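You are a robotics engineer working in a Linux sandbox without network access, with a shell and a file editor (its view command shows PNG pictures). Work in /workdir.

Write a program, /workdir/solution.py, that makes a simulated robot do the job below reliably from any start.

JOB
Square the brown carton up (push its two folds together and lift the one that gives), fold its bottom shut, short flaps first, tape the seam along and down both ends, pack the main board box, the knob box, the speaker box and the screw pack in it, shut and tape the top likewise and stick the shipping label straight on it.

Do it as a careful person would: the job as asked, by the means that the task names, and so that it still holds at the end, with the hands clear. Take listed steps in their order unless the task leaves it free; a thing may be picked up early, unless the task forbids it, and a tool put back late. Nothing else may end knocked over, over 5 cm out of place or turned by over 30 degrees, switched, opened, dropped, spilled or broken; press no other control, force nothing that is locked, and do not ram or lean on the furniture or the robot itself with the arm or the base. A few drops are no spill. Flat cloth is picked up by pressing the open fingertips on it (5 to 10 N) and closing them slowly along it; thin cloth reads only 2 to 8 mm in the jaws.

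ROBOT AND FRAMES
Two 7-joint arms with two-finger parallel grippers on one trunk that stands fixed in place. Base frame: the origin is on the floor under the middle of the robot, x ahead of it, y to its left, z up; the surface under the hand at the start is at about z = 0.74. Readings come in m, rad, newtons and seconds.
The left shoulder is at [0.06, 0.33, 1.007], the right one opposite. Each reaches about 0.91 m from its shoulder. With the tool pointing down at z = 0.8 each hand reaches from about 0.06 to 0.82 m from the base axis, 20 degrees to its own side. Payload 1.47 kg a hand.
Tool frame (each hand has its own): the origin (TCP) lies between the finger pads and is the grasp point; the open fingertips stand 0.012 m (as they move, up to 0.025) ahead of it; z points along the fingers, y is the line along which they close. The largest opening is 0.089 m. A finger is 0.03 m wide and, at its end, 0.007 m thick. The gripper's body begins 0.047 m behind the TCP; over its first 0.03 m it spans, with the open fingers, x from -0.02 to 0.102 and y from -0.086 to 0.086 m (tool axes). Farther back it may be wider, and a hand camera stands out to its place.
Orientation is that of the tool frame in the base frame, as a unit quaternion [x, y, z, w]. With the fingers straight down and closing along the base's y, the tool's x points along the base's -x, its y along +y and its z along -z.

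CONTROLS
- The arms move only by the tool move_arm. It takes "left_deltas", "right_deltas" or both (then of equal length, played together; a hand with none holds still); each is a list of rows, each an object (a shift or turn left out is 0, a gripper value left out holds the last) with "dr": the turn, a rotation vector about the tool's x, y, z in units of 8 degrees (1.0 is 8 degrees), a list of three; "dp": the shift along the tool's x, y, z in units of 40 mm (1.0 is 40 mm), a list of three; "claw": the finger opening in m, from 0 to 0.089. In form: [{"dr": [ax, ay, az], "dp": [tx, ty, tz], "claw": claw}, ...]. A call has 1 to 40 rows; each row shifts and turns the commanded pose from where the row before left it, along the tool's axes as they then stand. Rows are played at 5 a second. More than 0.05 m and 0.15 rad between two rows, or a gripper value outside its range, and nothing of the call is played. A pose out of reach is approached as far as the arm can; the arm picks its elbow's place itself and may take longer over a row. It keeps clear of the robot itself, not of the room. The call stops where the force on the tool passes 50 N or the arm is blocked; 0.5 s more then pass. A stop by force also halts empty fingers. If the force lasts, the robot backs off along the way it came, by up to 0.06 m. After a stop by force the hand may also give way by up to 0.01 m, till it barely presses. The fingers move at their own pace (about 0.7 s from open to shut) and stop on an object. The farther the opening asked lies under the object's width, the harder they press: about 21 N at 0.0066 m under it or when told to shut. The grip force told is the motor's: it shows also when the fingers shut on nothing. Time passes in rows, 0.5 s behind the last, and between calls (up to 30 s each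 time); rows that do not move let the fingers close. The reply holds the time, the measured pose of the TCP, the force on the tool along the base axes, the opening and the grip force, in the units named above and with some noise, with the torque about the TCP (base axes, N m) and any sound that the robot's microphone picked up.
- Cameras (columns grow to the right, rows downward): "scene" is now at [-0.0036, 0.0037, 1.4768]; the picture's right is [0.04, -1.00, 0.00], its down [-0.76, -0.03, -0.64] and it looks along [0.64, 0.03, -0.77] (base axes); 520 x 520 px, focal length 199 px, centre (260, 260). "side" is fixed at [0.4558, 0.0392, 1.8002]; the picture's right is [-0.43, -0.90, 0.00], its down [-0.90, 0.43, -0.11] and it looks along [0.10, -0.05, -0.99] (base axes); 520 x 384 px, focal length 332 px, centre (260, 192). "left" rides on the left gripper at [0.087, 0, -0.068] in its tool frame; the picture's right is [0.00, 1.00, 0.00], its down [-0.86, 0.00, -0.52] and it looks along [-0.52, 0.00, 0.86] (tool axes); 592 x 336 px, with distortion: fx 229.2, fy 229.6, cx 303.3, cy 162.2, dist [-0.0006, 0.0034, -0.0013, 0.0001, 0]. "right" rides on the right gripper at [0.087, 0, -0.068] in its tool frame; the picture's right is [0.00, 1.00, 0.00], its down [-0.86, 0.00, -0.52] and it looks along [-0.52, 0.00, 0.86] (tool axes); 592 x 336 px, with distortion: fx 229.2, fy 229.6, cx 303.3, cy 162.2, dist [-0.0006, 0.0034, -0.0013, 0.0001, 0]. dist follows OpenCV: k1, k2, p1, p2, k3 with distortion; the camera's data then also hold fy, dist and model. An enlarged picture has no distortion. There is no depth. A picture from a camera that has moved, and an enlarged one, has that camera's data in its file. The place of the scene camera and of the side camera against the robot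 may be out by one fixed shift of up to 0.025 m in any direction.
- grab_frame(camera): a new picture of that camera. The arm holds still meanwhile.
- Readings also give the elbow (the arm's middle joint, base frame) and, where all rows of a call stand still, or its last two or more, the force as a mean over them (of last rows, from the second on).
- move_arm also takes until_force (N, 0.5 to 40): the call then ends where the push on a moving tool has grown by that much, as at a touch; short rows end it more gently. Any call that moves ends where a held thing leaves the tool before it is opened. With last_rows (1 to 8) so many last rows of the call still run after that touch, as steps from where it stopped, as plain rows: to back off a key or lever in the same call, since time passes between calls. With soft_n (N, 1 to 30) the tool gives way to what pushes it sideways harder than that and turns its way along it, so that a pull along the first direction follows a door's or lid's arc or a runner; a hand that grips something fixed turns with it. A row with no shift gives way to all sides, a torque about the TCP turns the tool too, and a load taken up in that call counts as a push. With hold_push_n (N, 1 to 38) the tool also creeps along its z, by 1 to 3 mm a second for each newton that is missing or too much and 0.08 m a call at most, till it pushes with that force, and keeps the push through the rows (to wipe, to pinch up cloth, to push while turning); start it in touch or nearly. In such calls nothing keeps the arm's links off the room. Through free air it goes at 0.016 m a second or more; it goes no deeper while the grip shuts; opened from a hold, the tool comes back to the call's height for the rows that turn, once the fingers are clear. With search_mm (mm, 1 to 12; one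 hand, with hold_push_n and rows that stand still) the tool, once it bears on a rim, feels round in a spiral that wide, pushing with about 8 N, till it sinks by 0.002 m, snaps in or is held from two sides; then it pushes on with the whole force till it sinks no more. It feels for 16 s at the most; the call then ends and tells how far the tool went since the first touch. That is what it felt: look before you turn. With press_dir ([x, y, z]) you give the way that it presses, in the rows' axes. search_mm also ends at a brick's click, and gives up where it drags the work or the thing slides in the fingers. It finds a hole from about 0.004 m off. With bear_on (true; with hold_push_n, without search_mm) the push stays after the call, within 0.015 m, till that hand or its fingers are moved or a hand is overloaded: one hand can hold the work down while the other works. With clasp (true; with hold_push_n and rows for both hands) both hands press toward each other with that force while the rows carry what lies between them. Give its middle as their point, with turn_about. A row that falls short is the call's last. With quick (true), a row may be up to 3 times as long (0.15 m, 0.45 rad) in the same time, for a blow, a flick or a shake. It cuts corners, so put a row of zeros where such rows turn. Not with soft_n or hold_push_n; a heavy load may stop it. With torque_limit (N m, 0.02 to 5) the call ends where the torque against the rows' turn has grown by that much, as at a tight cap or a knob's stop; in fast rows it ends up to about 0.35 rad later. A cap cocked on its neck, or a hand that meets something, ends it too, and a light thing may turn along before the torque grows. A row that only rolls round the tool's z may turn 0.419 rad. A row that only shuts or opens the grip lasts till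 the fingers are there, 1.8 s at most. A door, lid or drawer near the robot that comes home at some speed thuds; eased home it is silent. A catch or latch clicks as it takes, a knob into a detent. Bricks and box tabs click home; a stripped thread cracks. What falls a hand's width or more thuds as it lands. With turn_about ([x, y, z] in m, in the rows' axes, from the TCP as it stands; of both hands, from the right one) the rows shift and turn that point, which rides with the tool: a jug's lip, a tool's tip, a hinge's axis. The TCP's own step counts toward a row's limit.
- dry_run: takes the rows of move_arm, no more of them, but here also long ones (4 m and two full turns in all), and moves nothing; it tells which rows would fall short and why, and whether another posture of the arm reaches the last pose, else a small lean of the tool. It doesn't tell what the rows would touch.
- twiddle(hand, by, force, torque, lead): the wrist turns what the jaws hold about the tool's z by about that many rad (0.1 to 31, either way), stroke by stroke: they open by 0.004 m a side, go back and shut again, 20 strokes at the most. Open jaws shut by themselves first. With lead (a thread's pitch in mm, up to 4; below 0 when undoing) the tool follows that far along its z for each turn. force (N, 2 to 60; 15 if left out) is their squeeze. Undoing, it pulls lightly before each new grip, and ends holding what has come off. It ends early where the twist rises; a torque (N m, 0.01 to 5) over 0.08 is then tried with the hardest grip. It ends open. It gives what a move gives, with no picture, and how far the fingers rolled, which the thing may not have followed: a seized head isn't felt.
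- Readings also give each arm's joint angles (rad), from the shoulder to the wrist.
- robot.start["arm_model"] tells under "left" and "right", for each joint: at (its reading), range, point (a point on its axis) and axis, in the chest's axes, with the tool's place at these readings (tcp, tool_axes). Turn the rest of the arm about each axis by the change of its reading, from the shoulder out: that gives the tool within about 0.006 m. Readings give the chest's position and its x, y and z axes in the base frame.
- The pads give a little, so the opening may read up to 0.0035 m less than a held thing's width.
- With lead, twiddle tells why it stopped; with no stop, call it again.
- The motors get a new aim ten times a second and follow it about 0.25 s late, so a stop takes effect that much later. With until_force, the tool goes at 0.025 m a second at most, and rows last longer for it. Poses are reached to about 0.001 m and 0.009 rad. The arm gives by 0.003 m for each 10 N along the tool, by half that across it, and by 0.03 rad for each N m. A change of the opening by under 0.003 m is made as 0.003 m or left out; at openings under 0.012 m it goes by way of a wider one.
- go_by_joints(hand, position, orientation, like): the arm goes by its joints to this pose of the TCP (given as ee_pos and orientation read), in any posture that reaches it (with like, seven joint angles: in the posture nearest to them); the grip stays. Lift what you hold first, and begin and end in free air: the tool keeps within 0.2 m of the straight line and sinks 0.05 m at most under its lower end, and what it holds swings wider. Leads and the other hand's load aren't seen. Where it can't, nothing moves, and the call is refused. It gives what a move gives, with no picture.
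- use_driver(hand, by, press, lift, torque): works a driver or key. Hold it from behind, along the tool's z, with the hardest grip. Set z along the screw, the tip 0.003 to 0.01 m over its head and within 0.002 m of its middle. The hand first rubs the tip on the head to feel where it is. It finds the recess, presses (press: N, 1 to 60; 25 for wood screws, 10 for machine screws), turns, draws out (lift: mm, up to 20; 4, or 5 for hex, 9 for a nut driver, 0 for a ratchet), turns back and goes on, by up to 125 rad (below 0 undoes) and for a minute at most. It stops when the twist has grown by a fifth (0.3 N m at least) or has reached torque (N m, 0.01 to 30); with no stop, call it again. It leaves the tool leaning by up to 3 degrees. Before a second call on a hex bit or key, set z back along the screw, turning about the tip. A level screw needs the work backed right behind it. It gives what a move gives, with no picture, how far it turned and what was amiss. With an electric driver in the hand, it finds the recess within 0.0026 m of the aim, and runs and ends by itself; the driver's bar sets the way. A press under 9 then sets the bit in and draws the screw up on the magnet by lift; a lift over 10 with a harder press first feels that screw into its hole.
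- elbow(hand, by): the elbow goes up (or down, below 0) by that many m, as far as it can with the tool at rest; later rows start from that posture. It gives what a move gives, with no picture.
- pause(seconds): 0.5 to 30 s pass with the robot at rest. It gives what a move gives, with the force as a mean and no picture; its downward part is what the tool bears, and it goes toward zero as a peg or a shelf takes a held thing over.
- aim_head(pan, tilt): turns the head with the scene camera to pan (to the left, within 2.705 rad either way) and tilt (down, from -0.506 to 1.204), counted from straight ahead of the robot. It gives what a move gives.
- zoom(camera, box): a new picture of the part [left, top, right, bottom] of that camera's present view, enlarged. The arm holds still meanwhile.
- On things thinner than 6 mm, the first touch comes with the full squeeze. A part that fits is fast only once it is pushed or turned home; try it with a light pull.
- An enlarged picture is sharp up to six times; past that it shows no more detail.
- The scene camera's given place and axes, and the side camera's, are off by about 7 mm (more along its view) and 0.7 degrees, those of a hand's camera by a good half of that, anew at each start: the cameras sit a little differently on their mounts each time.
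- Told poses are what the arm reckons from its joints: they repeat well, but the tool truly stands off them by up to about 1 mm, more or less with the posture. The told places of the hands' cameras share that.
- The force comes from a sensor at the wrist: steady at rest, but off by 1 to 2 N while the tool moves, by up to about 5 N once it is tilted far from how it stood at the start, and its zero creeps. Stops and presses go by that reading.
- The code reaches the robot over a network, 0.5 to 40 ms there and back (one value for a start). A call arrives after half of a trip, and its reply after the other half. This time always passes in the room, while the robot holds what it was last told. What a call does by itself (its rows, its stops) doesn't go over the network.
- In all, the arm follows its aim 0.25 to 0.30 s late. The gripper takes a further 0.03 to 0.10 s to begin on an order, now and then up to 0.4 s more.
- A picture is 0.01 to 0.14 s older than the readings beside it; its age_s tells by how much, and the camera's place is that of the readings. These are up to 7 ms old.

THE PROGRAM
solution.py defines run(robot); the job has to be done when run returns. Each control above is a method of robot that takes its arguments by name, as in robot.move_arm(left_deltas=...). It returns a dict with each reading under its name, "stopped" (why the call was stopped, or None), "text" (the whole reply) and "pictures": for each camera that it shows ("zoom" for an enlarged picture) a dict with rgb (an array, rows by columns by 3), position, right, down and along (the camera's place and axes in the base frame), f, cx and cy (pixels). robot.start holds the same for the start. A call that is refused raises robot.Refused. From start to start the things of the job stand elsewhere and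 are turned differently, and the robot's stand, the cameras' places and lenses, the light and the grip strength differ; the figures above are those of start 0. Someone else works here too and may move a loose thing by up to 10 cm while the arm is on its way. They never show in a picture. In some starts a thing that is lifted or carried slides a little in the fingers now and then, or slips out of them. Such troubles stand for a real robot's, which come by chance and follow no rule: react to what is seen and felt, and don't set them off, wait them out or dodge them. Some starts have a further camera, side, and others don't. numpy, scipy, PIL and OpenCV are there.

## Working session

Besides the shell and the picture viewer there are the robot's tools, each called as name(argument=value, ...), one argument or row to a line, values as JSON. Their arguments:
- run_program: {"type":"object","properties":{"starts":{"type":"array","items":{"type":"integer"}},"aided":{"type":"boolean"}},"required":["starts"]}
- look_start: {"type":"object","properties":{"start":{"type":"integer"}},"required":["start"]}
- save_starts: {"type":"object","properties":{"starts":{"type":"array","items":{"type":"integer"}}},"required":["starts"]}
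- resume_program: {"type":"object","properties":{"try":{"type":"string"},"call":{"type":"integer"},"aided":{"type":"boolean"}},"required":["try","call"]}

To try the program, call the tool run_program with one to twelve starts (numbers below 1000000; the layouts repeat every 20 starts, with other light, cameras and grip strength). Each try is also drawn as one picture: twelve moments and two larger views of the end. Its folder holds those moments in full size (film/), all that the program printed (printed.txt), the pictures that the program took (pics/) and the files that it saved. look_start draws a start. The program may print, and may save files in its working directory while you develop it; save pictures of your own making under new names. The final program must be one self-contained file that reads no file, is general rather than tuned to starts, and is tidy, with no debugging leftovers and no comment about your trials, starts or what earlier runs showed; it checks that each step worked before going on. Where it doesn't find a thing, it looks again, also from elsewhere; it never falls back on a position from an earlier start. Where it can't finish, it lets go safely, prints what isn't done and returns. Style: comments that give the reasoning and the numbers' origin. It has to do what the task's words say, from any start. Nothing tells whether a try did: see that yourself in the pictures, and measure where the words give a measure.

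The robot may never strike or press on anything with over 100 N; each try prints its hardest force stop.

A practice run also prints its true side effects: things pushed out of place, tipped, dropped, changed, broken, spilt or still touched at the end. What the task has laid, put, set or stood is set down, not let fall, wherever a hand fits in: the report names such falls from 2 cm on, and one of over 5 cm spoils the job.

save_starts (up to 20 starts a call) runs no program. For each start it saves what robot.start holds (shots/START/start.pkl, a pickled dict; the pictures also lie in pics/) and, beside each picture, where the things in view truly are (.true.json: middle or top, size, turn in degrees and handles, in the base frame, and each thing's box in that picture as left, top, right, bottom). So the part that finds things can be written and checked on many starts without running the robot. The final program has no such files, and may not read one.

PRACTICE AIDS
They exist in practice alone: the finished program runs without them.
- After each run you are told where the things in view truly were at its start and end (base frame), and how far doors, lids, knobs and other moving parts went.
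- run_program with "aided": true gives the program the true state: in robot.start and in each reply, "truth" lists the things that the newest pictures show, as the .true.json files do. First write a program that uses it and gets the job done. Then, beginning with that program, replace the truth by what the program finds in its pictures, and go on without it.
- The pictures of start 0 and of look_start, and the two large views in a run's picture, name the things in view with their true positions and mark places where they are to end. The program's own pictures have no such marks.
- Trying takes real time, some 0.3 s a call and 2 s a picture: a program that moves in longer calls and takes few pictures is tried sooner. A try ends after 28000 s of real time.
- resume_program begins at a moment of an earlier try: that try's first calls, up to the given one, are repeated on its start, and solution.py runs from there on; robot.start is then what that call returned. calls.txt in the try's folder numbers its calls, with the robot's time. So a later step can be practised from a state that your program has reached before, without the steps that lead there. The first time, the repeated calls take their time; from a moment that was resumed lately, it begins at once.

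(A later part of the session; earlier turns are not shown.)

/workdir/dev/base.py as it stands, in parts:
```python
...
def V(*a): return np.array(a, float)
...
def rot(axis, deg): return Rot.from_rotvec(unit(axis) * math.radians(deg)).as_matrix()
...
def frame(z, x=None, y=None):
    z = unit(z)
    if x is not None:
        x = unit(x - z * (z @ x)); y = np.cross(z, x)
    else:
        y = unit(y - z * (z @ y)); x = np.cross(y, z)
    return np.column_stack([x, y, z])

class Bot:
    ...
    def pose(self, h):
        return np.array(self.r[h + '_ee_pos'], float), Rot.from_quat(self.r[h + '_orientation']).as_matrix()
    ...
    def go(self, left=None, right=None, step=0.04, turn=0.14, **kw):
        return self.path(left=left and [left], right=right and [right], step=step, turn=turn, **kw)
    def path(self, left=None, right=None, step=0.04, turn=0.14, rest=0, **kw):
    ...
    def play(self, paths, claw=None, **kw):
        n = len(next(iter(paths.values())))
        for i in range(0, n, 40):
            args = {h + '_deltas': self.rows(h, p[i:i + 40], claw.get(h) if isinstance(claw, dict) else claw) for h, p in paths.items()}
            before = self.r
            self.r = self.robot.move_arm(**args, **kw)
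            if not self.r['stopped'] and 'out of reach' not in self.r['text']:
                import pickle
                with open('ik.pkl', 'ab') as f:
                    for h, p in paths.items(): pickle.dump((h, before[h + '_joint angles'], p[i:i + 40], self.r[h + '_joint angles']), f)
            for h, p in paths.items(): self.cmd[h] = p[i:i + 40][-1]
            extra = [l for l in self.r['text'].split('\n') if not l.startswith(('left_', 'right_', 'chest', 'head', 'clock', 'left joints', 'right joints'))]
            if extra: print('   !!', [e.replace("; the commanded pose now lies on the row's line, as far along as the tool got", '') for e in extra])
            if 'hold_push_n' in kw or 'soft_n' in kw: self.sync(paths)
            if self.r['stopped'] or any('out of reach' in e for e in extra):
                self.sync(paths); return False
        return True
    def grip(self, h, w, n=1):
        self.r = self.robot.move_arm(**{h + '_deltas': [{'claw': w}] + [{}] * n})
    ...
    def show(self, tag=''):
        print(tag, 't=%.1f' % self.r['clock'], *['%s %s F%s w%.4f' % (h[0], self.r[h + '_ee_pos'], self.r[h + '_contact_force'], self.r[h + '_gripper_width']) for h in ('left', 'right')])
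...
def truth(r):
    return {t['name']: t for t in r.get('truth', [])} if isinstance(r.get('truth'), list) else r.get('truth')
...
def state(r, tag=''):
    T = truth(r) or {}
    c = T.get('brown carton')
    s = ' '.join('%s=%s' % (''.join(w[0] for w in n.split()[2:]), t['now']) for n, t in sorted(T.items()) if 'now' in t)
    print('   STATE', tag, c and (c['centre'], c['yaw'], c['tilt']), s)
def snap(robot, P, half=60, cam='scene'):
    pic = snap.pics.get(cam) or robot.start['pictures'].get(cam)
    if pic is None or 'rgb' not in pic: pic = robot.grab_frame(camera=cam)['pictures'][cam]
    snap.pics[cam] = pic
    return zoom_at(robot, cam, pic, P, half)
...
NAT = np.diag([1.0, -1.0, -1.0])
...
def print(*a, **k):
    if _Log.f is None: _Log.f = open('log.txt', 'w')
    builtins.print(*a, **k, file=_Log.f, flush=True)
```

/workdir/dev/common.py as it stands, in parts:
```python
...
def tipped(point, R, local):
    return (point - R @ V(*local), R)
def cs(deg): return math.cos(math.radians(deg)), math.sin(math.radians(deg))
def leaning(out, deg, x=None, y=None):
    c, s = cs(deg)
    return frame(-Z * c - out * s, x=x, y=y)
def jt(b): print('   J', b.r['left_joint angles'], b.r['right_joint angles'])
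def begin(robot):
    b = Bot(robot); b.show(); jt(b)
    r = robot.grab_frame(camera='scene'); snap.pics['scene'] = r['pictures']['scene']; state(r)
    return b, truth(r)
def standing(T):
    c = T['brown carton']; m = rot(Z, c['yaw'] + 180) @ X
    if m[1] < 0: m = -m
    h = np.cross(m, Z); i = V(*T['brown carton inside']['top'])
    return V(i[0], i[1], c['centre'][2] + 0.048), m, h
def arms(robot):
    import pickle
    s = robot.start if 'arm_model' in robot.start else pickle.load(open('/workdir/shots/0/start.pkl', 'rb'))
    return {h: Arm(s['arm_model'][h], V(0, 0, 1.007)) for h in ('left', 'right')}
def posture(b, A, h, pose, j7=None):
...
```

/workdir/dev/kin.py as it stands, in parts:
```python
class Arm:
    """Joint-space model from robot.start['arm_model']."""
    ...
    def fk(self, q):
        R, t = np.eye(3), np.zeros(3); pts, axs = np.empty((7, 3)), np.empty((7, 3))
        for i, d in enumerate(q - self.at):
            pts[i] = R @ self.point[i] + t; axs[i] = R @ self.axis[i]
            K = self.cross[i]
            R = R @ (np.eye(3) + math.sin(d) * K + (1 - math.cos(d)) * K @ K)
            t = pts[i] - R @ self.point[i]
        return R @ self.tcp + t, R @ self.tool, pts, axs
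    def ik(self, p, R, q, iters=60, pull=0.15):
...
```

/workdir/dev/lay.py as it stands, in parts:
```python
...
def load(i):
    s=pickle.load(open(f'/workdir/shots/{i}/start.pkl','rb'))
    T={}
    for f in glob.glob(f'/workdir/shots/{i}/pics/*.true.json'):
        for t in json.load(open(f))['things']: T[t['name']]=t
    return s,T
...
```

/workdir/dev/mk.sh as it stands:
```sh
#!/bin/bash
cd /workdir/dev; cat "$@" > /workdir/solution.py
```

View /tmp/m.png

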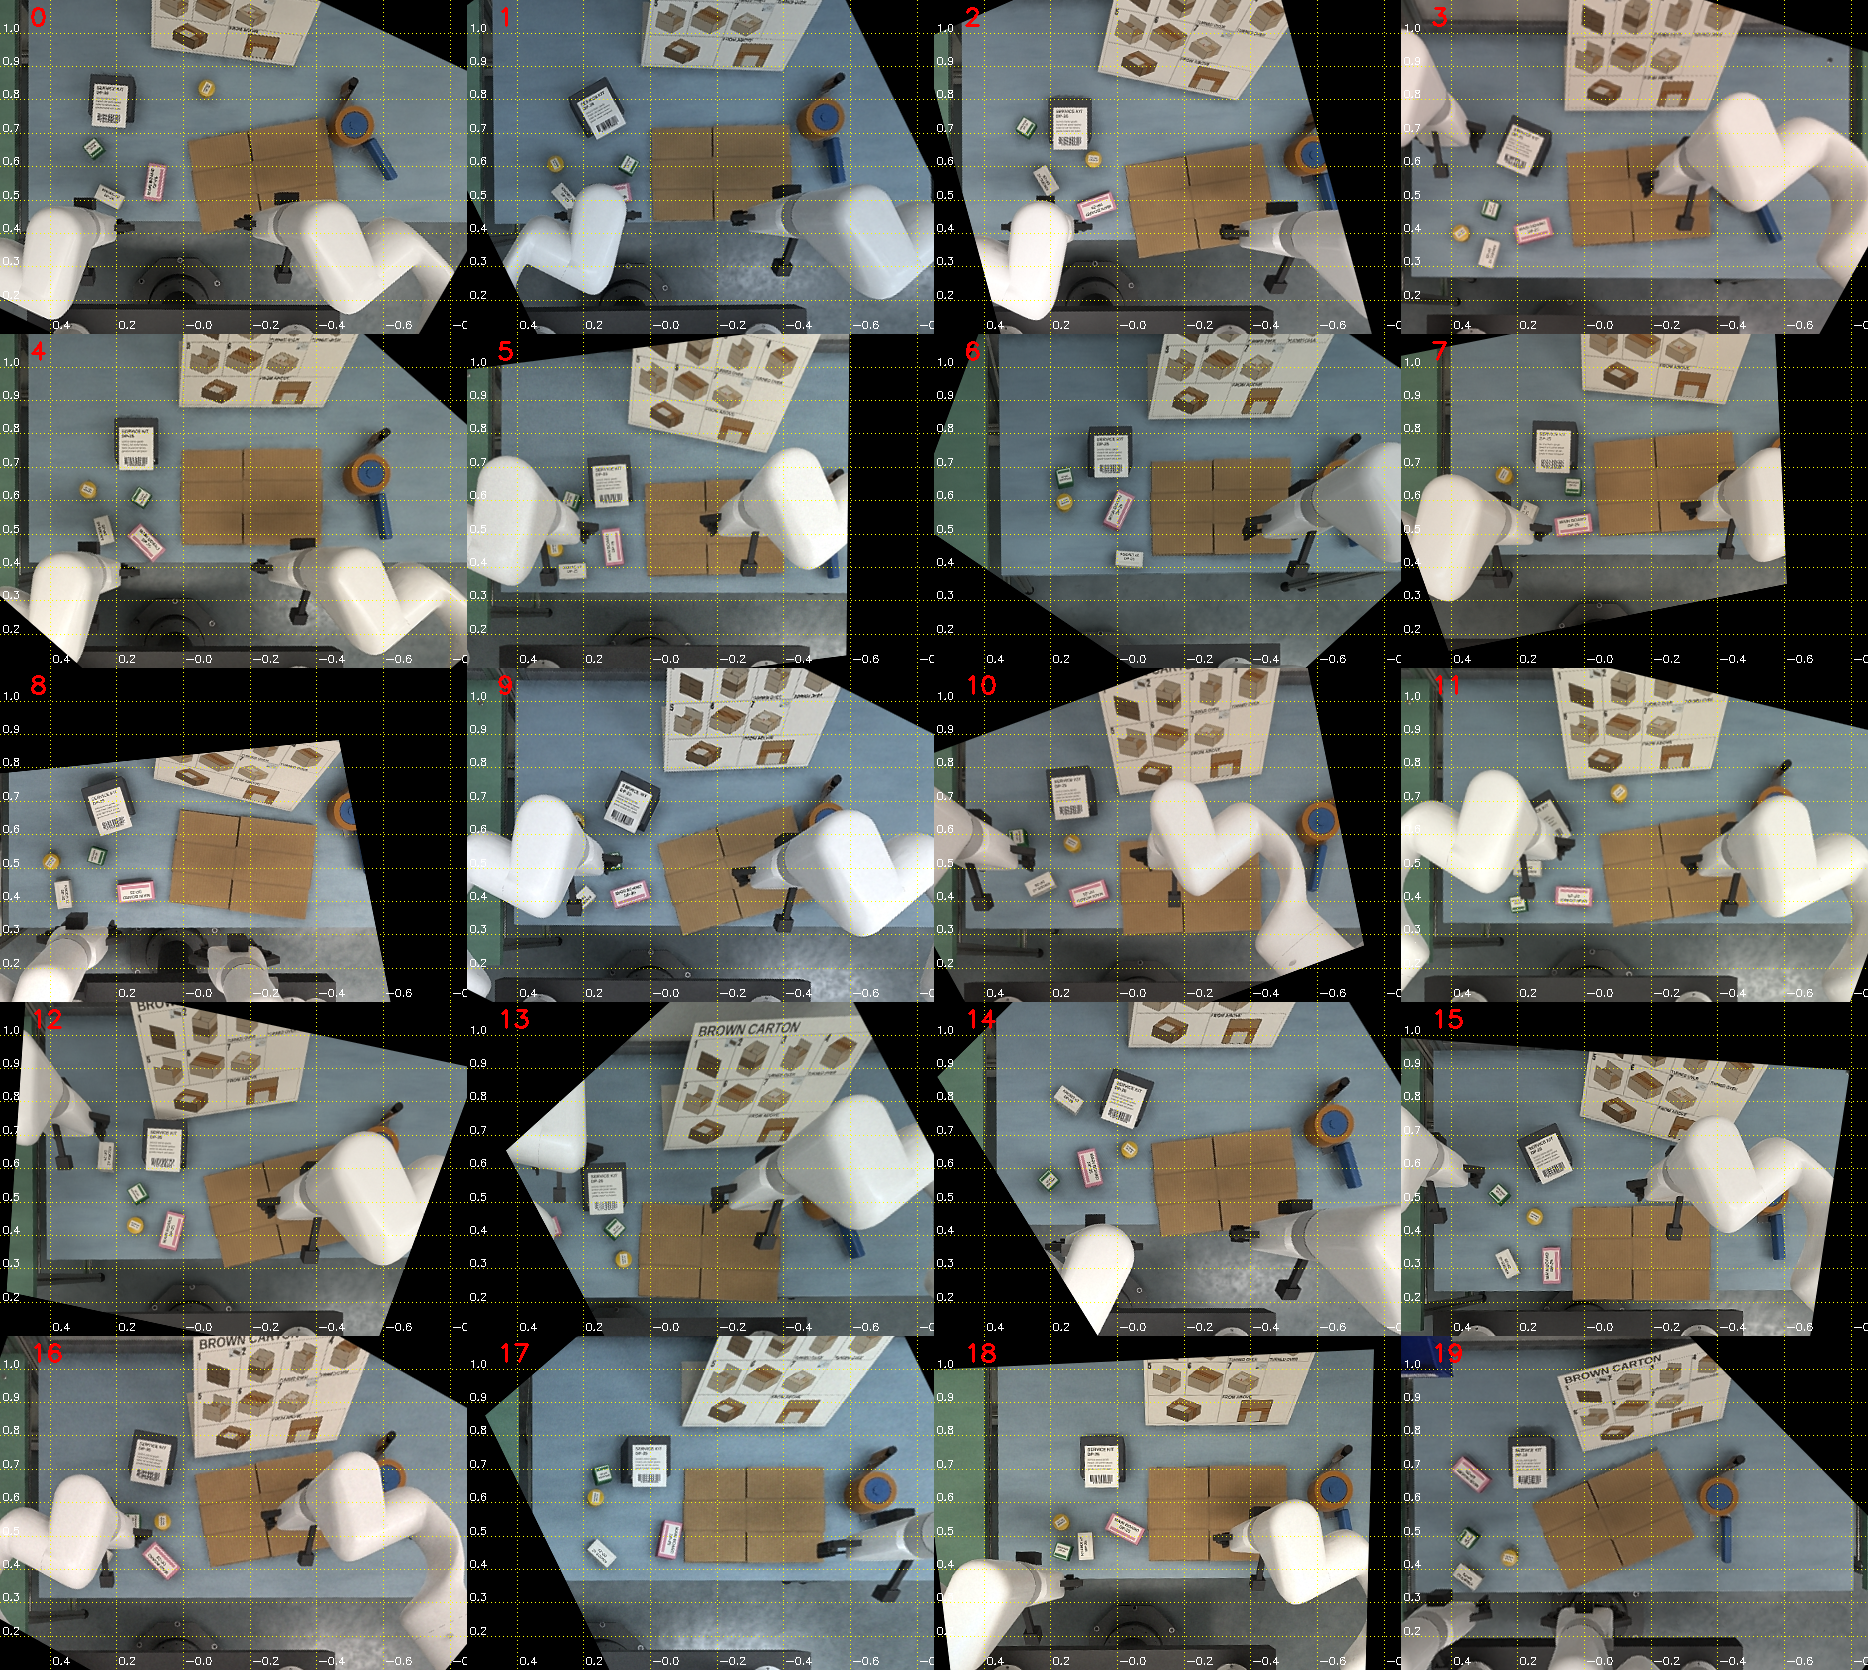

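```bash
cd /workdir
cd dev; cat > t4.py <<'EOF'
exec(open('/workdir/dev/base.py').read()); del print
exec(open('/workdir/dev/kin.py').read()); exec(open('/workdir/dev/common.py').read())
import pickle
s=pickle.load(open('/workdir/shots/0/start.pkl','rb'))
A={h: Arm(s['arm_model'][h], V(0, 0, 1.007)) for h in ('left', 'right')}
def gunpose(roller,m,al,gam):
    h=np.cross(m,Z); ca,sa=cs(al)
    G=np.column_stack([-Z*ca-m*sa,-m*ca+Z*sa,-h])
    return roller+G@V(-0.1865,0.031,0), G@rot(Y,-gam)@NAT
for gam in (0,-20):
 for c,psi in (((.5,-.15),190),((.55,-.17),185),((.477,-.06),195),((.5,-.2),185)):
  for rim in (.927,.836):
    m=rot(Z,psi)@X; C=V(*c,rim); q=V(0,0,0,1.5,0,1.5,0)
    print(gam,c,psi,rim)
    for a,z,al in ((-.13,-.05,0),(-.13,.012,0),(0,.012,15),(.13,.012,45),(.13,-.065,45)):
        p,R=gunpose(C+m*a+Z*z,m,al,gam)
        q,e=A['right'].ik(p,R,q,iters=120)
        pts=A['right'].fk(q)[2]
        print('   ',q.round(2),round(e,4),'elbow',pts[3].round(2),'wrist',pts[5].round(2))
EOF
python3 t4.py | head -120
```

```text
0 (0.5, -0.15) 190 0.927
    [-0.1   0.74  0.03  1.3   1.44  1.79  1.08] 0.0 elbow [ 0.3  -0.35  1.19] wrist [ 0.64 -0.38  1.1 ]
    [-0.09  0.68  0.01  1.25  1.47  1.81  1.2 ] 0.0 elbow [ 0.28 -0.35  1.2 ] wrist [ 0.63 -0.38  1.15]
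    [-0.16  0.1  -0.03  2.05  1.37  1.88  0.7 ] 0.0 elbow [ 0.14 -0.34  1.29] wrist [ 0.46 -0.41  1.17]
    [-0.52 -0.51 -0.01  2.72  1.1   2.12  0.01] 0.0 elbow [-0.02 -0.28  1.29] wrist [ 0.25 -0.44  1.15]
    [-0.52 -0.3   0.02  2.78  1.02  1.97 -0.24] 0.0 elbow [ 0.03 -0.31  1.3 ] wrist [ 0.27 -0.44  1.08]
0 (0.5, -0.15) 190 0.836
    [-0.09  0.88  0.02  1.31  1.41  1.77  0.94] 0.0 elbow [ 0.32 -0.35  1.15] wrist [ 0.64 -0.38  1.02]
    [-0.09  0.78  0.01  1.31  1.43  1.79  1.03] 0.0 elbow [ 0.3  -0.35  1.18] wrist [ 0.64 -0.38  1.07]
    [-0.17  0.25 -0.02  2.11  1.32  1.82  0.49] 0.0 elbow [ 0.18 -0.35  1.28] wrist [ 0.47 -0.41  1.09]
    [-0.41 -0.25 -0.07  2.78  1.    1.92 -0.27] 0.0 elbow [ 0.04 -0.32  1.3 ] wrist [ 0.27 -0.44  1.07]
    [-0.4   0.05 -0.05  2.76  0.98  1.76 -0.52] 0.0 elbow [ 0.12 -0.36  1.3 ] wrist [ 0.29 -0.44  1.  ]
0 (0.55, -0.17) 185 0.927
    [-0.15  0.89  0.04  1.07  1.46  1.75  1.18] 0.0 elbow [ 0.32 -0.37  1.15] wrist [ 0.66 -0.41  1.09]
    [-0.14  0.84  0.02  1.    1.5   1.77  1.29] 0.0 elbow [ 0.31 -0.36  1.16] wrist [ 0.66 -0.41  1.15]
    [-0.2   0.19 -0.02  1.93  1.41  1.83  0.73] 0.0 elbow [ 0.17 -0.35  1.28] wrist [ 0.49 -0.42  1.17]
    [-0.45 -0.43 -0.02  2.66  1.2   1.99  0.04] 0.0 elbow [-0.01 -0.3   1.3 ] wrist [ 0.28 -0.44  1.14]
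    [-0.45 -0.22  0.    2.71  1.13  1.89 -0.2 ] 0.0 elbow [ 0.05 -0.32  1.3 ] wrist [ 0.29 -0.44  1.08]
0 (0.55, -0.17) 185 0.836
    [-0.14  1.02  0.03  1.08  1.44  1.74  1.03] 0.0 elbow [ 0.33 -0.37  1.12] wrist [ 0.67 -0.41  1.01]
    [-0.14  0.92  0.01  1.08  1.47  1.76  1.13] 0.0 elbow [ 0.32 -0.37  1.14] wrist [ 0.66 -0.41  1.07]
    [-0.2   0.33 -0.01  1.99  1.37  1.79  0.53] 0.0 elbow [ 0.2  -0.36  1.27] wrist [ 0.5  -0.42  1.09]
    [-0.36 -0.18 -0.08  2.72  1.12  1.85 -0.24] 0.0 elbow [ 0.06 -0.33  1.3 ] wrist [ 0.29 -0.44  1.07]
    [-0.35  0.11 -0.06  2.69  1.1   1.74 -0.48] 0.0 elbow [ 0.14 -0.36  1.29] wrist [ 0.31 -0.44  1.  ]
0 (0.477, -0.06) 195 0.927
    [0.08 0.73 0.03 1.32 1.48 1.7  1.08] 0.0 elbow [ 0.29 -0.31  1.19] wrist [ 0.63 -0.27  1.1 ]
    [0.09 0.67 0.01 1.27 1.51 1.72 1.2 ] 0.0 elbow [ 0.28 -0.31  1.2 ] wrist [ 0.63 -0.28  1.15]
    [ 0.05  0.08 -0.02  2.08  1.44  1.77  0.71] 0.0 elbow [ 0.13 -0.33  1.3 ] wrist [ 0.46 -0.32  1.17]
    [-0.25 -0.62  0.02  2.81  1.27  1.98  0.1 ] 0.0 elbow [-0.06 -0.3   1.28] wrist [ 0.25 -0.38  1.14]
    [-0.26 -0.39  0.06  2.86  1.21  1.87 -0.18] 0.0 elbow [ 0.   -0.31  1.3 ] wrist [ 0.27 -0.37  1.08]
0 (0.477, -0.06) 195 0.836
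    [0.08 0.87 0.02 1.33 1.46 1.69 0.94] 0.0 elbow [ 0.32 -0.31  1.16] wrist [ 0.64 -0.27  1.02]
    [0.09 0.77 0.01 1.33 1.48 1.71 1.03] 0.0 elbow [ 0.3  -0.31  1.18] wrist [ 0.63 -0.27  1.07]
    [ 0.04  0.23 -0.01  2.14  1.41  1.73  0.5 ] 0.0 elbow [ 0.18 -0.33  1.28] wrist [ 0.47 -0.32  1.09]
    [-0.2  -0.34  0.    2.86  1.19  1.83 -0.22] 0.0 elbow [ 0.01 -0.32  1.3 ] wrist [ 0.27 -0.37  1.07]
    [-0.18  0.    0.03  2.83  1.17  1.7  -0.5 ] 0.0 elbow [ 0.11 -0.34  1.3 ] wrist [ 0.29 -0.37  1.  ]
0 (0.5, -0.2) 185 0.927
    [-0.21  0.7   0.02  1.37  1.42  1.81  1.05] 0.0 elbow [ 0.28 -0.38  1.2 ] wrist [ 0.62 -0.44  1.1 ]
    [-0.2   0.63  0.01  1.32  1.46  1.83  1.17] 0.0 elbow [ 0.27 -0.37  1.21] wrist [ 0.61 -0.44  1.15]
    [-0.27  0.07 -0.04  2.09  1.34  1.9   0.69] 0.0 elbow [ 0.13 -0.35  1.3 ] wrist [ 0.44 -0.45  1.17]
    [-0.69 -0.52 -0.01  2.73  1.04  2.17 -0.01] 0.0 elbow [-0.02 -0.27  1.29] wrist [ 0.23 -0.47  1.15]
    [-0.69 -0.32  0.03  2.79  0.95  2.01 -0.26] 0.0 elbow [ 0.03 -0.3   1.3 ] wrist [ 0.24 -0.47  1.08]
0 (0.5, -0.2) 185 0.836
    [-0.2   0.84  0.02  1.38  1.39  1.78  0.91] 0.0 elbow [ 0.31 -0.38  1.16] wrist [ 0.62 -0.44  1.02]
    [-0.2   0.74  0.01  1.38  1.42  1.8   1.  ] 0.0 elbow [ 0.29 -0.38  1.19] wrist [ 0.62 -0.44  1.08]
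    [-0.28  0.22 -0.02  2.14  1.29  1.84  0.48] 0.0 elbow [ 0.17 -0.36  1.28] wrist [ 0.45 -0.45  1.09]
    [-0.58 -0.27 -0.07  2.8   0.94  1.95 -0.29] 0.0 elbow [ 0.03 -0.32  1.3 ] wrist [ 0.25 -0.47  1.07]
    [-0.55  0.04 -0.04  2.78  0.91  1.78 -0.53] 0.0 elbow [ 0.11 -0.37  1.3 ] wrist [ 0.26 -0.47  1.  ]
-20 (0.5, -0.15) 190 0.927
    [-0.09  0.87  0.02  1.34  1.71  1.97  1.01] 0.0 elbow [ 0.32 -0.35  1.16] wrist [ 0.64 -0.38  1.02]
    [-0.07  0.77 -0.01  1.34  1.77  1.96  1.12] 0.0 elbow [ 0.3  -0.35  1.18] wrist [ 0.63 -0.37  1.07]
    [-0.15  0.3  -0.04  2.03  1.53  2.13  0.6 ] 0.0 elbow [ 0.2  -0.35  1.27] wrist [ 0.49 -0.41  1.09]
    [-0.27 -0.14 -0.12  2.58  1.04  2.26 -0.19] 0.0 elbow [ 0.07 -0.34  1.3 ] wrist [ 0.33 -0.44  1.09]
    [-0.27  0.09 -0.09  2.58  0.94  2.13 -0.43] 0.0 elbow [ 0.13 -0.36  1.29] wrist [ 0.34 -0.44  1.02]
-20 (0.5, -0.15) 190 0.836
    [-0.08  1.05  0.01  1.26  1.67  1.99  0.89] 0.0 elbow [ 0.34 -0.35  1.11] wrist [ 0.64 -0.38  0.93]
    [-0.07  0.92 -0.01  1.32  1.71  1.98  0.97] 0.0 elbow [ 0.32 -0.35  1.14] wrist [ 0.64 -0.38  0.99]
    [-0.17  0.49 -0.01  2.01  1.42  2.11  0.39] 0.0 elbow [ 0.24 -0.36  1.24] wrist [ 0.5  -0.41  1.01]
    [-0.28  0.14 -0.07  2.57  0.93  2.11 -0.47] 0.0 elbow [ 0.15 -0.36  1.29] wrist [ 0.35 -0.44  1.01]
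    [-0.35  0.41  0.02  2.51  0.87  1.96 -0.64] 0.0 elbow [ 0.22 -0.38  1.26] wrist [ 0.36 -0.43  0.94]
-20 (0.55, -0.17) 185 0.927
    [-0.13  1.    0.02  1.11  1.76  1.91  1.1 ] 0.0 elbow [ 0.33 -0.37  1.12] wrist [ 0.66 -0.4   1.01]
    [-0.11  0.91 -0.02  1.11  1.82  1.91  1.2 ] 0.0 elbow [ 0.32 -0.36  1.15] wrist [ 0.66 -0.4   1.07]
    [-0.18  0.39 -0.03  1.91  1.59  2.09  0.64] 0.0 elbow [ 0.22 -0.36  1.26] wrist [ 0.52 -0.43  1.09]
    [-0.26 -0.07 -0.12  2.5   1.15  2.2  -0.16] 0.0 elbow [ 0.09 -0.34  1.3 ] wrist [ 0.35 -0.45  1.09]
    [-0.28  0.15 -0.08  2.5   1.05  2.11 -0.39] 0.0 elbow [ 0.15 -0.36  1.29] wrist [ 0.37 -0.44  1.02]
-20 (0.55, -0.17) 185 0.836
    [-0.13  1.19  0.02  1.02  1.73  1.93  1.  ] 0.0 elbow [ 0.35 -0.37  1.07] wrist [ 0.67 -0.41  0.93]
    [-0.11  1.05 -0.02  1.09  1.78  1.94  1.07] 0.0 elbow [ 0.34 -0.36  1.11] wrist [ 0.67 -0.41  0.98]
    [-0.2   0.57 -0.01  1.89  1.49  2.08  0.45] 0.0 elbow [ 0.26 -0.37  1.23] wrist [ 0.53 -0.43  1.01]
    [-0.3   0.2  -0.05  2.49  1.03  2.09 -0.42] 0.0 elbow [ 0.16 -0.36  1.28] wrist [ 0.37 -0.44  1.01]
    [-0.35  0.45  0.02  2.43  0.97  1.96 -0.59] 0.0 elbow [ 0.22 -0.39  1.25] wrist [ 0.38 -0.44  0.94]
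-20 (0.477, -0.06) 195 0.927
    [0.09 0.86 0.01 1.35 1.76 1.9  1.  ] 0.0 elbow [ 0.31 -0.31  1.16] wrist [ 0.63 -0.27  1.02]
    [ 0.11  0.76 -0.02  1.35  1.81  1.89  1.1 ] 0.0 elbow [ 0.3  -0.3   1.18] wrist [ 0.63 -0.27  1.07]
    [ 0.06  0.28 -0.04  2.06  1.61  2.05  0.59] 0.0 elbow [ 0.19 -0.32  1.27] wrist [ 0.49 -0.32  1.09]
    [-0.05 -0.2  -0.08  2.65  1.2   2.15 -0.15] 0.0 elbow [ 0.05 -0.33  1.3 ] wrist [ 0.33 -0.37  1.09]
    [-0.04  0.05 -0.06  2.64  1.1   2.06 -0.4 ] 0.0 elbow [ 0.13 -0.34  1.3 ] wrist [ 0.34 -0.36  1.02]
-20 (0.477, -0.06) 195 0.836
    [0.09 1.04 0.   1.28 1.72 1.92 0.88] 0.0 elbow [ 0.34 -0.3   1.11] wrist [ 0.64 -0.27  0.93]
    [ 0.11  0.91 -0.01  1.34  1.76  1.92  0.96] 0.0 elbow [ 0.32 -0.3   1.15] wrist [ 0.64 -0.27  0.99]
    [ 0.04  0.47 -0.01  2.04  1.51  2.04  0.39] 0.0 elbow [ 0.24 -0.32  1.24] wrist [ 0.5  -0.32  1.01]
    [-0.02  0.1  -0.08  2.63  1.09  2.04 -0.45] 0.0 elbow [ 0.14 -0.34  1.29] wrist [ 0.35 -0.36  1.01]
    [-0.09  0.39  0.01  2.56  1.03  1.92 -0.64] 0.0 elbow [ 0.22 -0.34  1.26] wrist [ 0.36 -0.35  0.94]
-20 (0.5, -0.2) 185 0.927
    [-0.2   0.82  0.01  1.41  1.69  1.99  0.99] 0.0 elbow [ 0.31 -0.38  1.17] wrist [ 0.62 -0.44  1.02]
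    [-0.18  0.72 -0.01  1.41  1.74  1.98  1.09] 0.0 elbow [ 0.29 -0.37  1.19] wrist [ 0.61 -0.43  1.07]
    [-0.26  0.27 -0.04  2.07  1.5   2.16  0.58] 0.0 elbow [ 0.18 -0.37  1.28] wrist [ 0.47 -0.46  1.09]
    [-0.41 -0.16 -0.12  2.6   0.99  2.28 -0.21] 0.0 elbow [ 0.06 -0.34  1.3 ] wrist [ 0.31 -0.48  1.09]
    [-0.4   0.07 -0.1   2.6   0.88  2.15 -0.45] 0.0 elbow [ 0.13 -0.36  1.3 ] wrist [ 0.32 -0.47  1.03]
-20 (0.5, -0.2) 185 0.836
    [-0.19  1.01  0.    1.34  1.64  2.01  0.86] 0.0 elbow [ 0.33 -0.38  1.12] wrist [ 0.62 -0.44  0.93]
    [-0.19  0.88 -0.01  1.39  1.68  2.    0.94] 0.0 elbow [ 0.31 -0.38  1.15] wrist [ 0.62 -0.44  0.99]
    [-0.29  0.47 -0.01  2.05  1.38  2.12  0.37] 0.0 elbow [ 0.23 -0.38  1.24] wrist [ 0.48 -0.46  1.01]
    [-0.41  0.12 -0.08  2.6   0.87  2.12 -0.49] 0.0 elbow [ 0.14 -0.37  1.29] wrist [ 0.32 -0.47  1.01]
    [-0.48  0.4   0.01  2.54  0.82  1.96 -0.66] 0.0 elbow [ 0.2  -0.4   1.26] wrist [ 0.34 -0.47  0.94]
```

```bash
cd /workdir/dev; sed -i "s/'clock', 'left joints', 'right joints'))\]/'clock', 'left joints', 'right joints', 'stops so far'))]/" base.py
cat >> common.py <<'EOF'
TIPS = np.array([(a * 0.015, e * 0.007, 0.0243) for a in (-1, 1) for e in (-1, 1)])
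def flap_pose(hinge, out, th, R, r=0.068, gap=0.002):
    ct, st = cs(th)
    d = Z * ct - out * st; n = out * ct + Z * st
    mid = hinge + d * r + n * gap
    return (mid - R @ V(0, 0, 0.0243) - n * ((TIPS - V(0, 0, 0.0243)) @ R.T @ n).min(), R)
def up(pose, dz): return pose[0] + Z * dz, pose[1]
def work(T):
    c, m, h = standing(T)
    if m[0] > 0: m, h = -m, -h
    return c, m, h
EOF
cat > e9.py <<'EOF'
def run(robot):
    b, T = begin(robot); A = arms(robot)
    c, m, h = standing(T); print(c, m, h)
    b.go(left=(b.cmd['left'][0] + m * 0.04 + Z * 0.03, None), right=(b.cmd['right'][0] - m * 0.04 + Z * 0.03, None))
    b.go(left=(b.cmd['left'][0] + m * 0.03 + Z * 0.12, None), right=(b.cmd['right'][0] + Z * 0.12 - h * 0.15, None))
    posture(b, A, 'left', (V(0.35, 0.2, 1.08), NAT))
    def pinch(c, m):
        h = np.cross(m, Z)
        return (c - h * 0.091 + Z * 0.08, frame(-Z, x=-m))
    posture(b, A, 'right', up(pinch(c, m), 0.06))
    b.go(right=pinch(c, m), claw=0.04, step=0.015); b.grip('right', 0.0, 2); b.show('pinched'); state(b.r)
    c1 = V(0.5, -0.16, c[2])
    b.path(right=[up(pinch(c + (c1 - c) * t, rot(Z, 62 * t) @ m), 0.002) for t in np.linspace(0, 1, 8)], step=0.01, turn=0.07, rest=2); b.show('turned'); state(b.r)
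    b.grip('right', 0.04, 2); b.go(right=up(b.cmd['right'], 0.07), claw=0.04)
    r = snap(robot, c, 70); state(r); c, m, h = work(truth(r)); print(c, m, h)
    def near(th): return flap_pose(c + m * 0.115, m, th, leaning(m, 35, x=-m), r=0.064)
    def far(th): return flap_pose(c - m * 0.115, -m, th, leaning(-m, np.interp(th, (0, 70), (-10, 10)), x=-m), r=0.064)
    def shorts(a, z):
        ths = np.linspace(a, z, 10)[1:]
        b.path(left=[near(t) for t in ths], right=[far(t) for t in ths], step=0.01, rest=2); b.show('short %d' % z); state(b.r)
    b.go(left=up(near(-20), 0.07), right=up(far(-20), 0.07), claw=0.0); jt(b)
    b.go(left=near(-20), right=far(-20))
    shorts(-20, 45); shorts(45, 90); snap(robot, c, 70); shorts(90, 125); jt(b); snap(robot, c, 70); robot.pause(seconds=8); shorts(125, 60)
    RH = leaning(-h, 15, x=h); RL = leaning(m, 25, x=h)
    def long_l(th): return flap_pose(c + h * 0.091 + m * 0.08, h, th, RL, r=np.interp(th, (0, 40), (0.078, 0.068)))
    def long_r(th): return flap_pose(c - h * 0.091 - m * 0.01, -h, th, leaning(-h, 25, x=h), r=0.07)
    hold = tipped(c + Z * 0.001, RH, (-0.015, 0, 0.014))
    b.go(left=up(b.cmd['left'], 0.09), right=up(b.cmd['right'], 0.09))
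    b.go(left=up(long_l(-15), 0.06), right=up(hold, 0.11)); jt(b)
    b.go(left=long_l(-15), right=up(hold, 0.04), claw=dict(left=0.0, right=0.085))
    b.go(right=up(hold, -0.002), step=0.008, rest=2); b.show('hold'); state(snap(robot, c, 70))
    for a, z in ((-15, 10), (10, 30), (30, 45), (45, 60)):
        b.path(left=[long_l(t) for t in np.linspace(a, z, 4)[1:]], step=0.006, rest=2); b.show('long %d' % z); state(b.r)
    snap(robot, c, 70)
    b.go(right=(hold[0] + Z * 0.13 - h * 0.02, None), step=0.02); state(b.r)
    b.path(left=[long_l(t) for t in np.linspace(60, 88, 4)[1:]], step=0.006, rest=2); b.show('long 88'); state(b.r)
    b.go(left=up(b.cmd['left'], -0.015), step=0.002, until_force=10); b.show('pin'); state(snap(robot, c, 70))
    b.go(right=up(long_r(-15), 0.06), claw=0.0); b.go(right=long_r(-15))
    for a, z in ((-15, 30), (30, 60), (60, 88)):
        b.path(right=[long_r(t) for t in np.linspace(a, z, 5)[1:]], step=0.008, rest=2); b.show('long r %d' % z); state(b.r)
    b.go(right=up(b.cmd['right'], -0.015), step=0.002, until_force=8); b.show('pin'); state(snap(robot, c, 70))
    p = b.cmd['left'][0]
    b.path(left=[(p + Z * 0.006, None), (p + Z * 0.006 - h * 0.023, None)], step=0.005, rest=2); b.show('slid'); state(b.r)
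    b.go(left=up(b.cmd['left'], -0.015), step=0.002, until_force=12); b.show('pin'); state(b.r)
    b.go(right=up(b.cmd['right'], 0.12)); b.show('right off'); state(snap(robot, c, 70)); jt(b)
    g = V(0.581, -0.57, 0.769); Rg = rot(Z, -13)
    Rh = Rg @ NAT; p = g + Rg @ V(-0.043, -0.022, 0.003)
    b.go(right=(p + Z * 0.2, Rh), claw=0.05)
    b.go(right=(p + Z * 0.05, Rh)); b.go(right=(p, Rh), step=0.01, rest=2); b.show('at gun')
    b.grip('right', 0.0, 3); b.show('gripped')
    robot.grab_frame(camera='right')
    b.go(right=(p + Z * 0.1, Rh), step=0.015, rest=3); b.show('lifted'); print(b.r['right_torque'], b.r['right_gripper_force'])
    r = robot.grab_frame(camera='right'); print(truth(r).get('blue tape gun'))
EOF
./mk.sh base.py kin.py common.py e9.py
```

```text
(no output)
```

resume_program(
  try="010_start10",
  call=75,
  aided=true,
)

```text
start 10: the program ran to its end; ended at 274 s after 52 calls; force stops 0; side effects: sk gun is still touched; picture: runs/014_start10/film.png
truly, at the start (base frame, m): brown carton middle [0.445, -0.116, 0.742], turned -88.0 degrees; main board box middle [0.423, 0.09, 0.753], turned 17.0 degrees; brown carton inside top [0.403, -0.117, 0.833], turned -88.0 degrees; knob box middle [0.45, 0.229, 0.754], turned 26.0 degrees; speaker box middle [0.584, 0.296, 0.755], turned 97.0 degrees; screw pack middle [0.566, 0.136, 0.756], turned -119.0 degrees; shipping label middle [0.676, 0.129, 0.815], turned -84.0 degrees; brown carton left wall middle [0.444, -0.091, 0.749], turned to 2.0 degrees (shut 90.0, open 0.0); brown carton left bottom flap middle [0.354, -0.094, 0.749], turned to 0.0 degrees (shut 90.0, open 0.0); brown carton front bottom flap middle [0.351, -0.119, 0.742], turned to 0.0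 degrees (shut 90.0, open 0.0); brown carton left top flap middle [0.534, -0.087, 0.749], turned to 0.0 degrees (shut 90.0, open 0.0); brown carton front top flap middle [0.539, -0.112, 0.742], turned to 0.0 degrees (shut 90.0, open 0.0); brown carton back wall middle [0.452, -0.295, 0.752], turned to 178.0 degrees (shut 90.0, open 0.0); brown carton back bottom flap middle [0.358, -0.299, 0.752], turned to 0.0 degrees (shut 90.0, open 0.0); brown carton back top flap middle [0.546, -0.292, 0.752], turned to 0.0 degrees (shut 90.0, open 0.0); label feeder middle [0.702, 0.131, 0.777], turned -84.0 degrees
truly, at the end (base frame, m): brown carton middle [0.57, -0.142, 0.879], turned -47.0 degrees; main board box middle [0.424, 0.083, 0.753], turned 17.0 degrees; brown carton inside top [0.637, -0.079, 0.921], turned -47.0 degrees; knob box middle [0.45, 0.229, 0.754], turned 26.0 degrees; speaker box middle [0.584, 0.296, 0.755], turned 97.0 degrees; screw pack middle [0.566, 0.136, 0.756], turned -119.0 degrees; shipping label middle [0.676, 0.129, 0.815], turned -84.0 degrees; blue tape gun middle [0.587, -0.578, 0.844], turned -13.0 degrees; brown carton left bottom flap middle [0.573, -0.013, 0.966], turned to 21.3 degrees (shut 90.0, open 0.0); brown carton left wall middle [0.563, 0.0, 0.879], turned to 84.6 degrees (shut 90.0, open 0.0); brown carton front bottom flap middle [0.57, -0.142, 0.973], turned to 0.2 degrees (shut 90.0, open 0.0); brown carton left top flap middle [0.563, 0.0, 0.789], turned to -0.0 degrees (shut 90.0, open 0.0); brown carton front top flap middle [0.57, -0.142, 0.785], turned to -0.0 degrees (shut 90.0, open 0.0); brown carton back bottom flap middle [0.716, -0.029, 0.973], turned to -1.3 degrees (shut 90.0, open 0.0); brown carton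 back wall middle [0.715, -0.029, 0.879], turned to 95.4 degrees (shut 90.0, open 0.0); brown carton right bottom flap middle [0.706, -0.15, 0.961], turned to 35.0 degrees (shut 90.0, open 0.0)
truly, parts that move: brown carton left wall turns from 90 (shut) to 0 (open) degrees: 2 at the start, 2 to 94.5 on the way, 84.6 at the end; brown carton left bottom flap turns from 90 (shut) to 0 (open) degrees: 0 at the start, 0 to 42.9 on the way, 21.3 at the end; brown carton front bottom flap turns from 90 (shut) to 0 (open) degrees: 0 at the start, -4.7 to 0.6 on the way, 0.2 at the end; brown carton left top flap turns from 90 (shut) to 0 (open) degrees: 0 at the start, 0 to 0 on the way, -0 at the end; brown carton front top flap turns from 90 (shut) to 0 (open) degrees: 0 at the start, 0 to 4.3 on the way, -0 at the end; brown carton back wall turns from 90 (shut) to 0 (open) degrees: 178 at the start, 85.5 to 178 on the way, 95.4 at the end; brown carton back bottom flap turns from 90 (shut) to 0 (open) degrees: 0 at the start, -2 to 0.1 on the way, -1.3 at the end; brown carton back top flap turns from 90 (shut) to 0 (open) degrees: 0 at the start, -0.6 to 1.3 on the way, -0.5 at the end
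```

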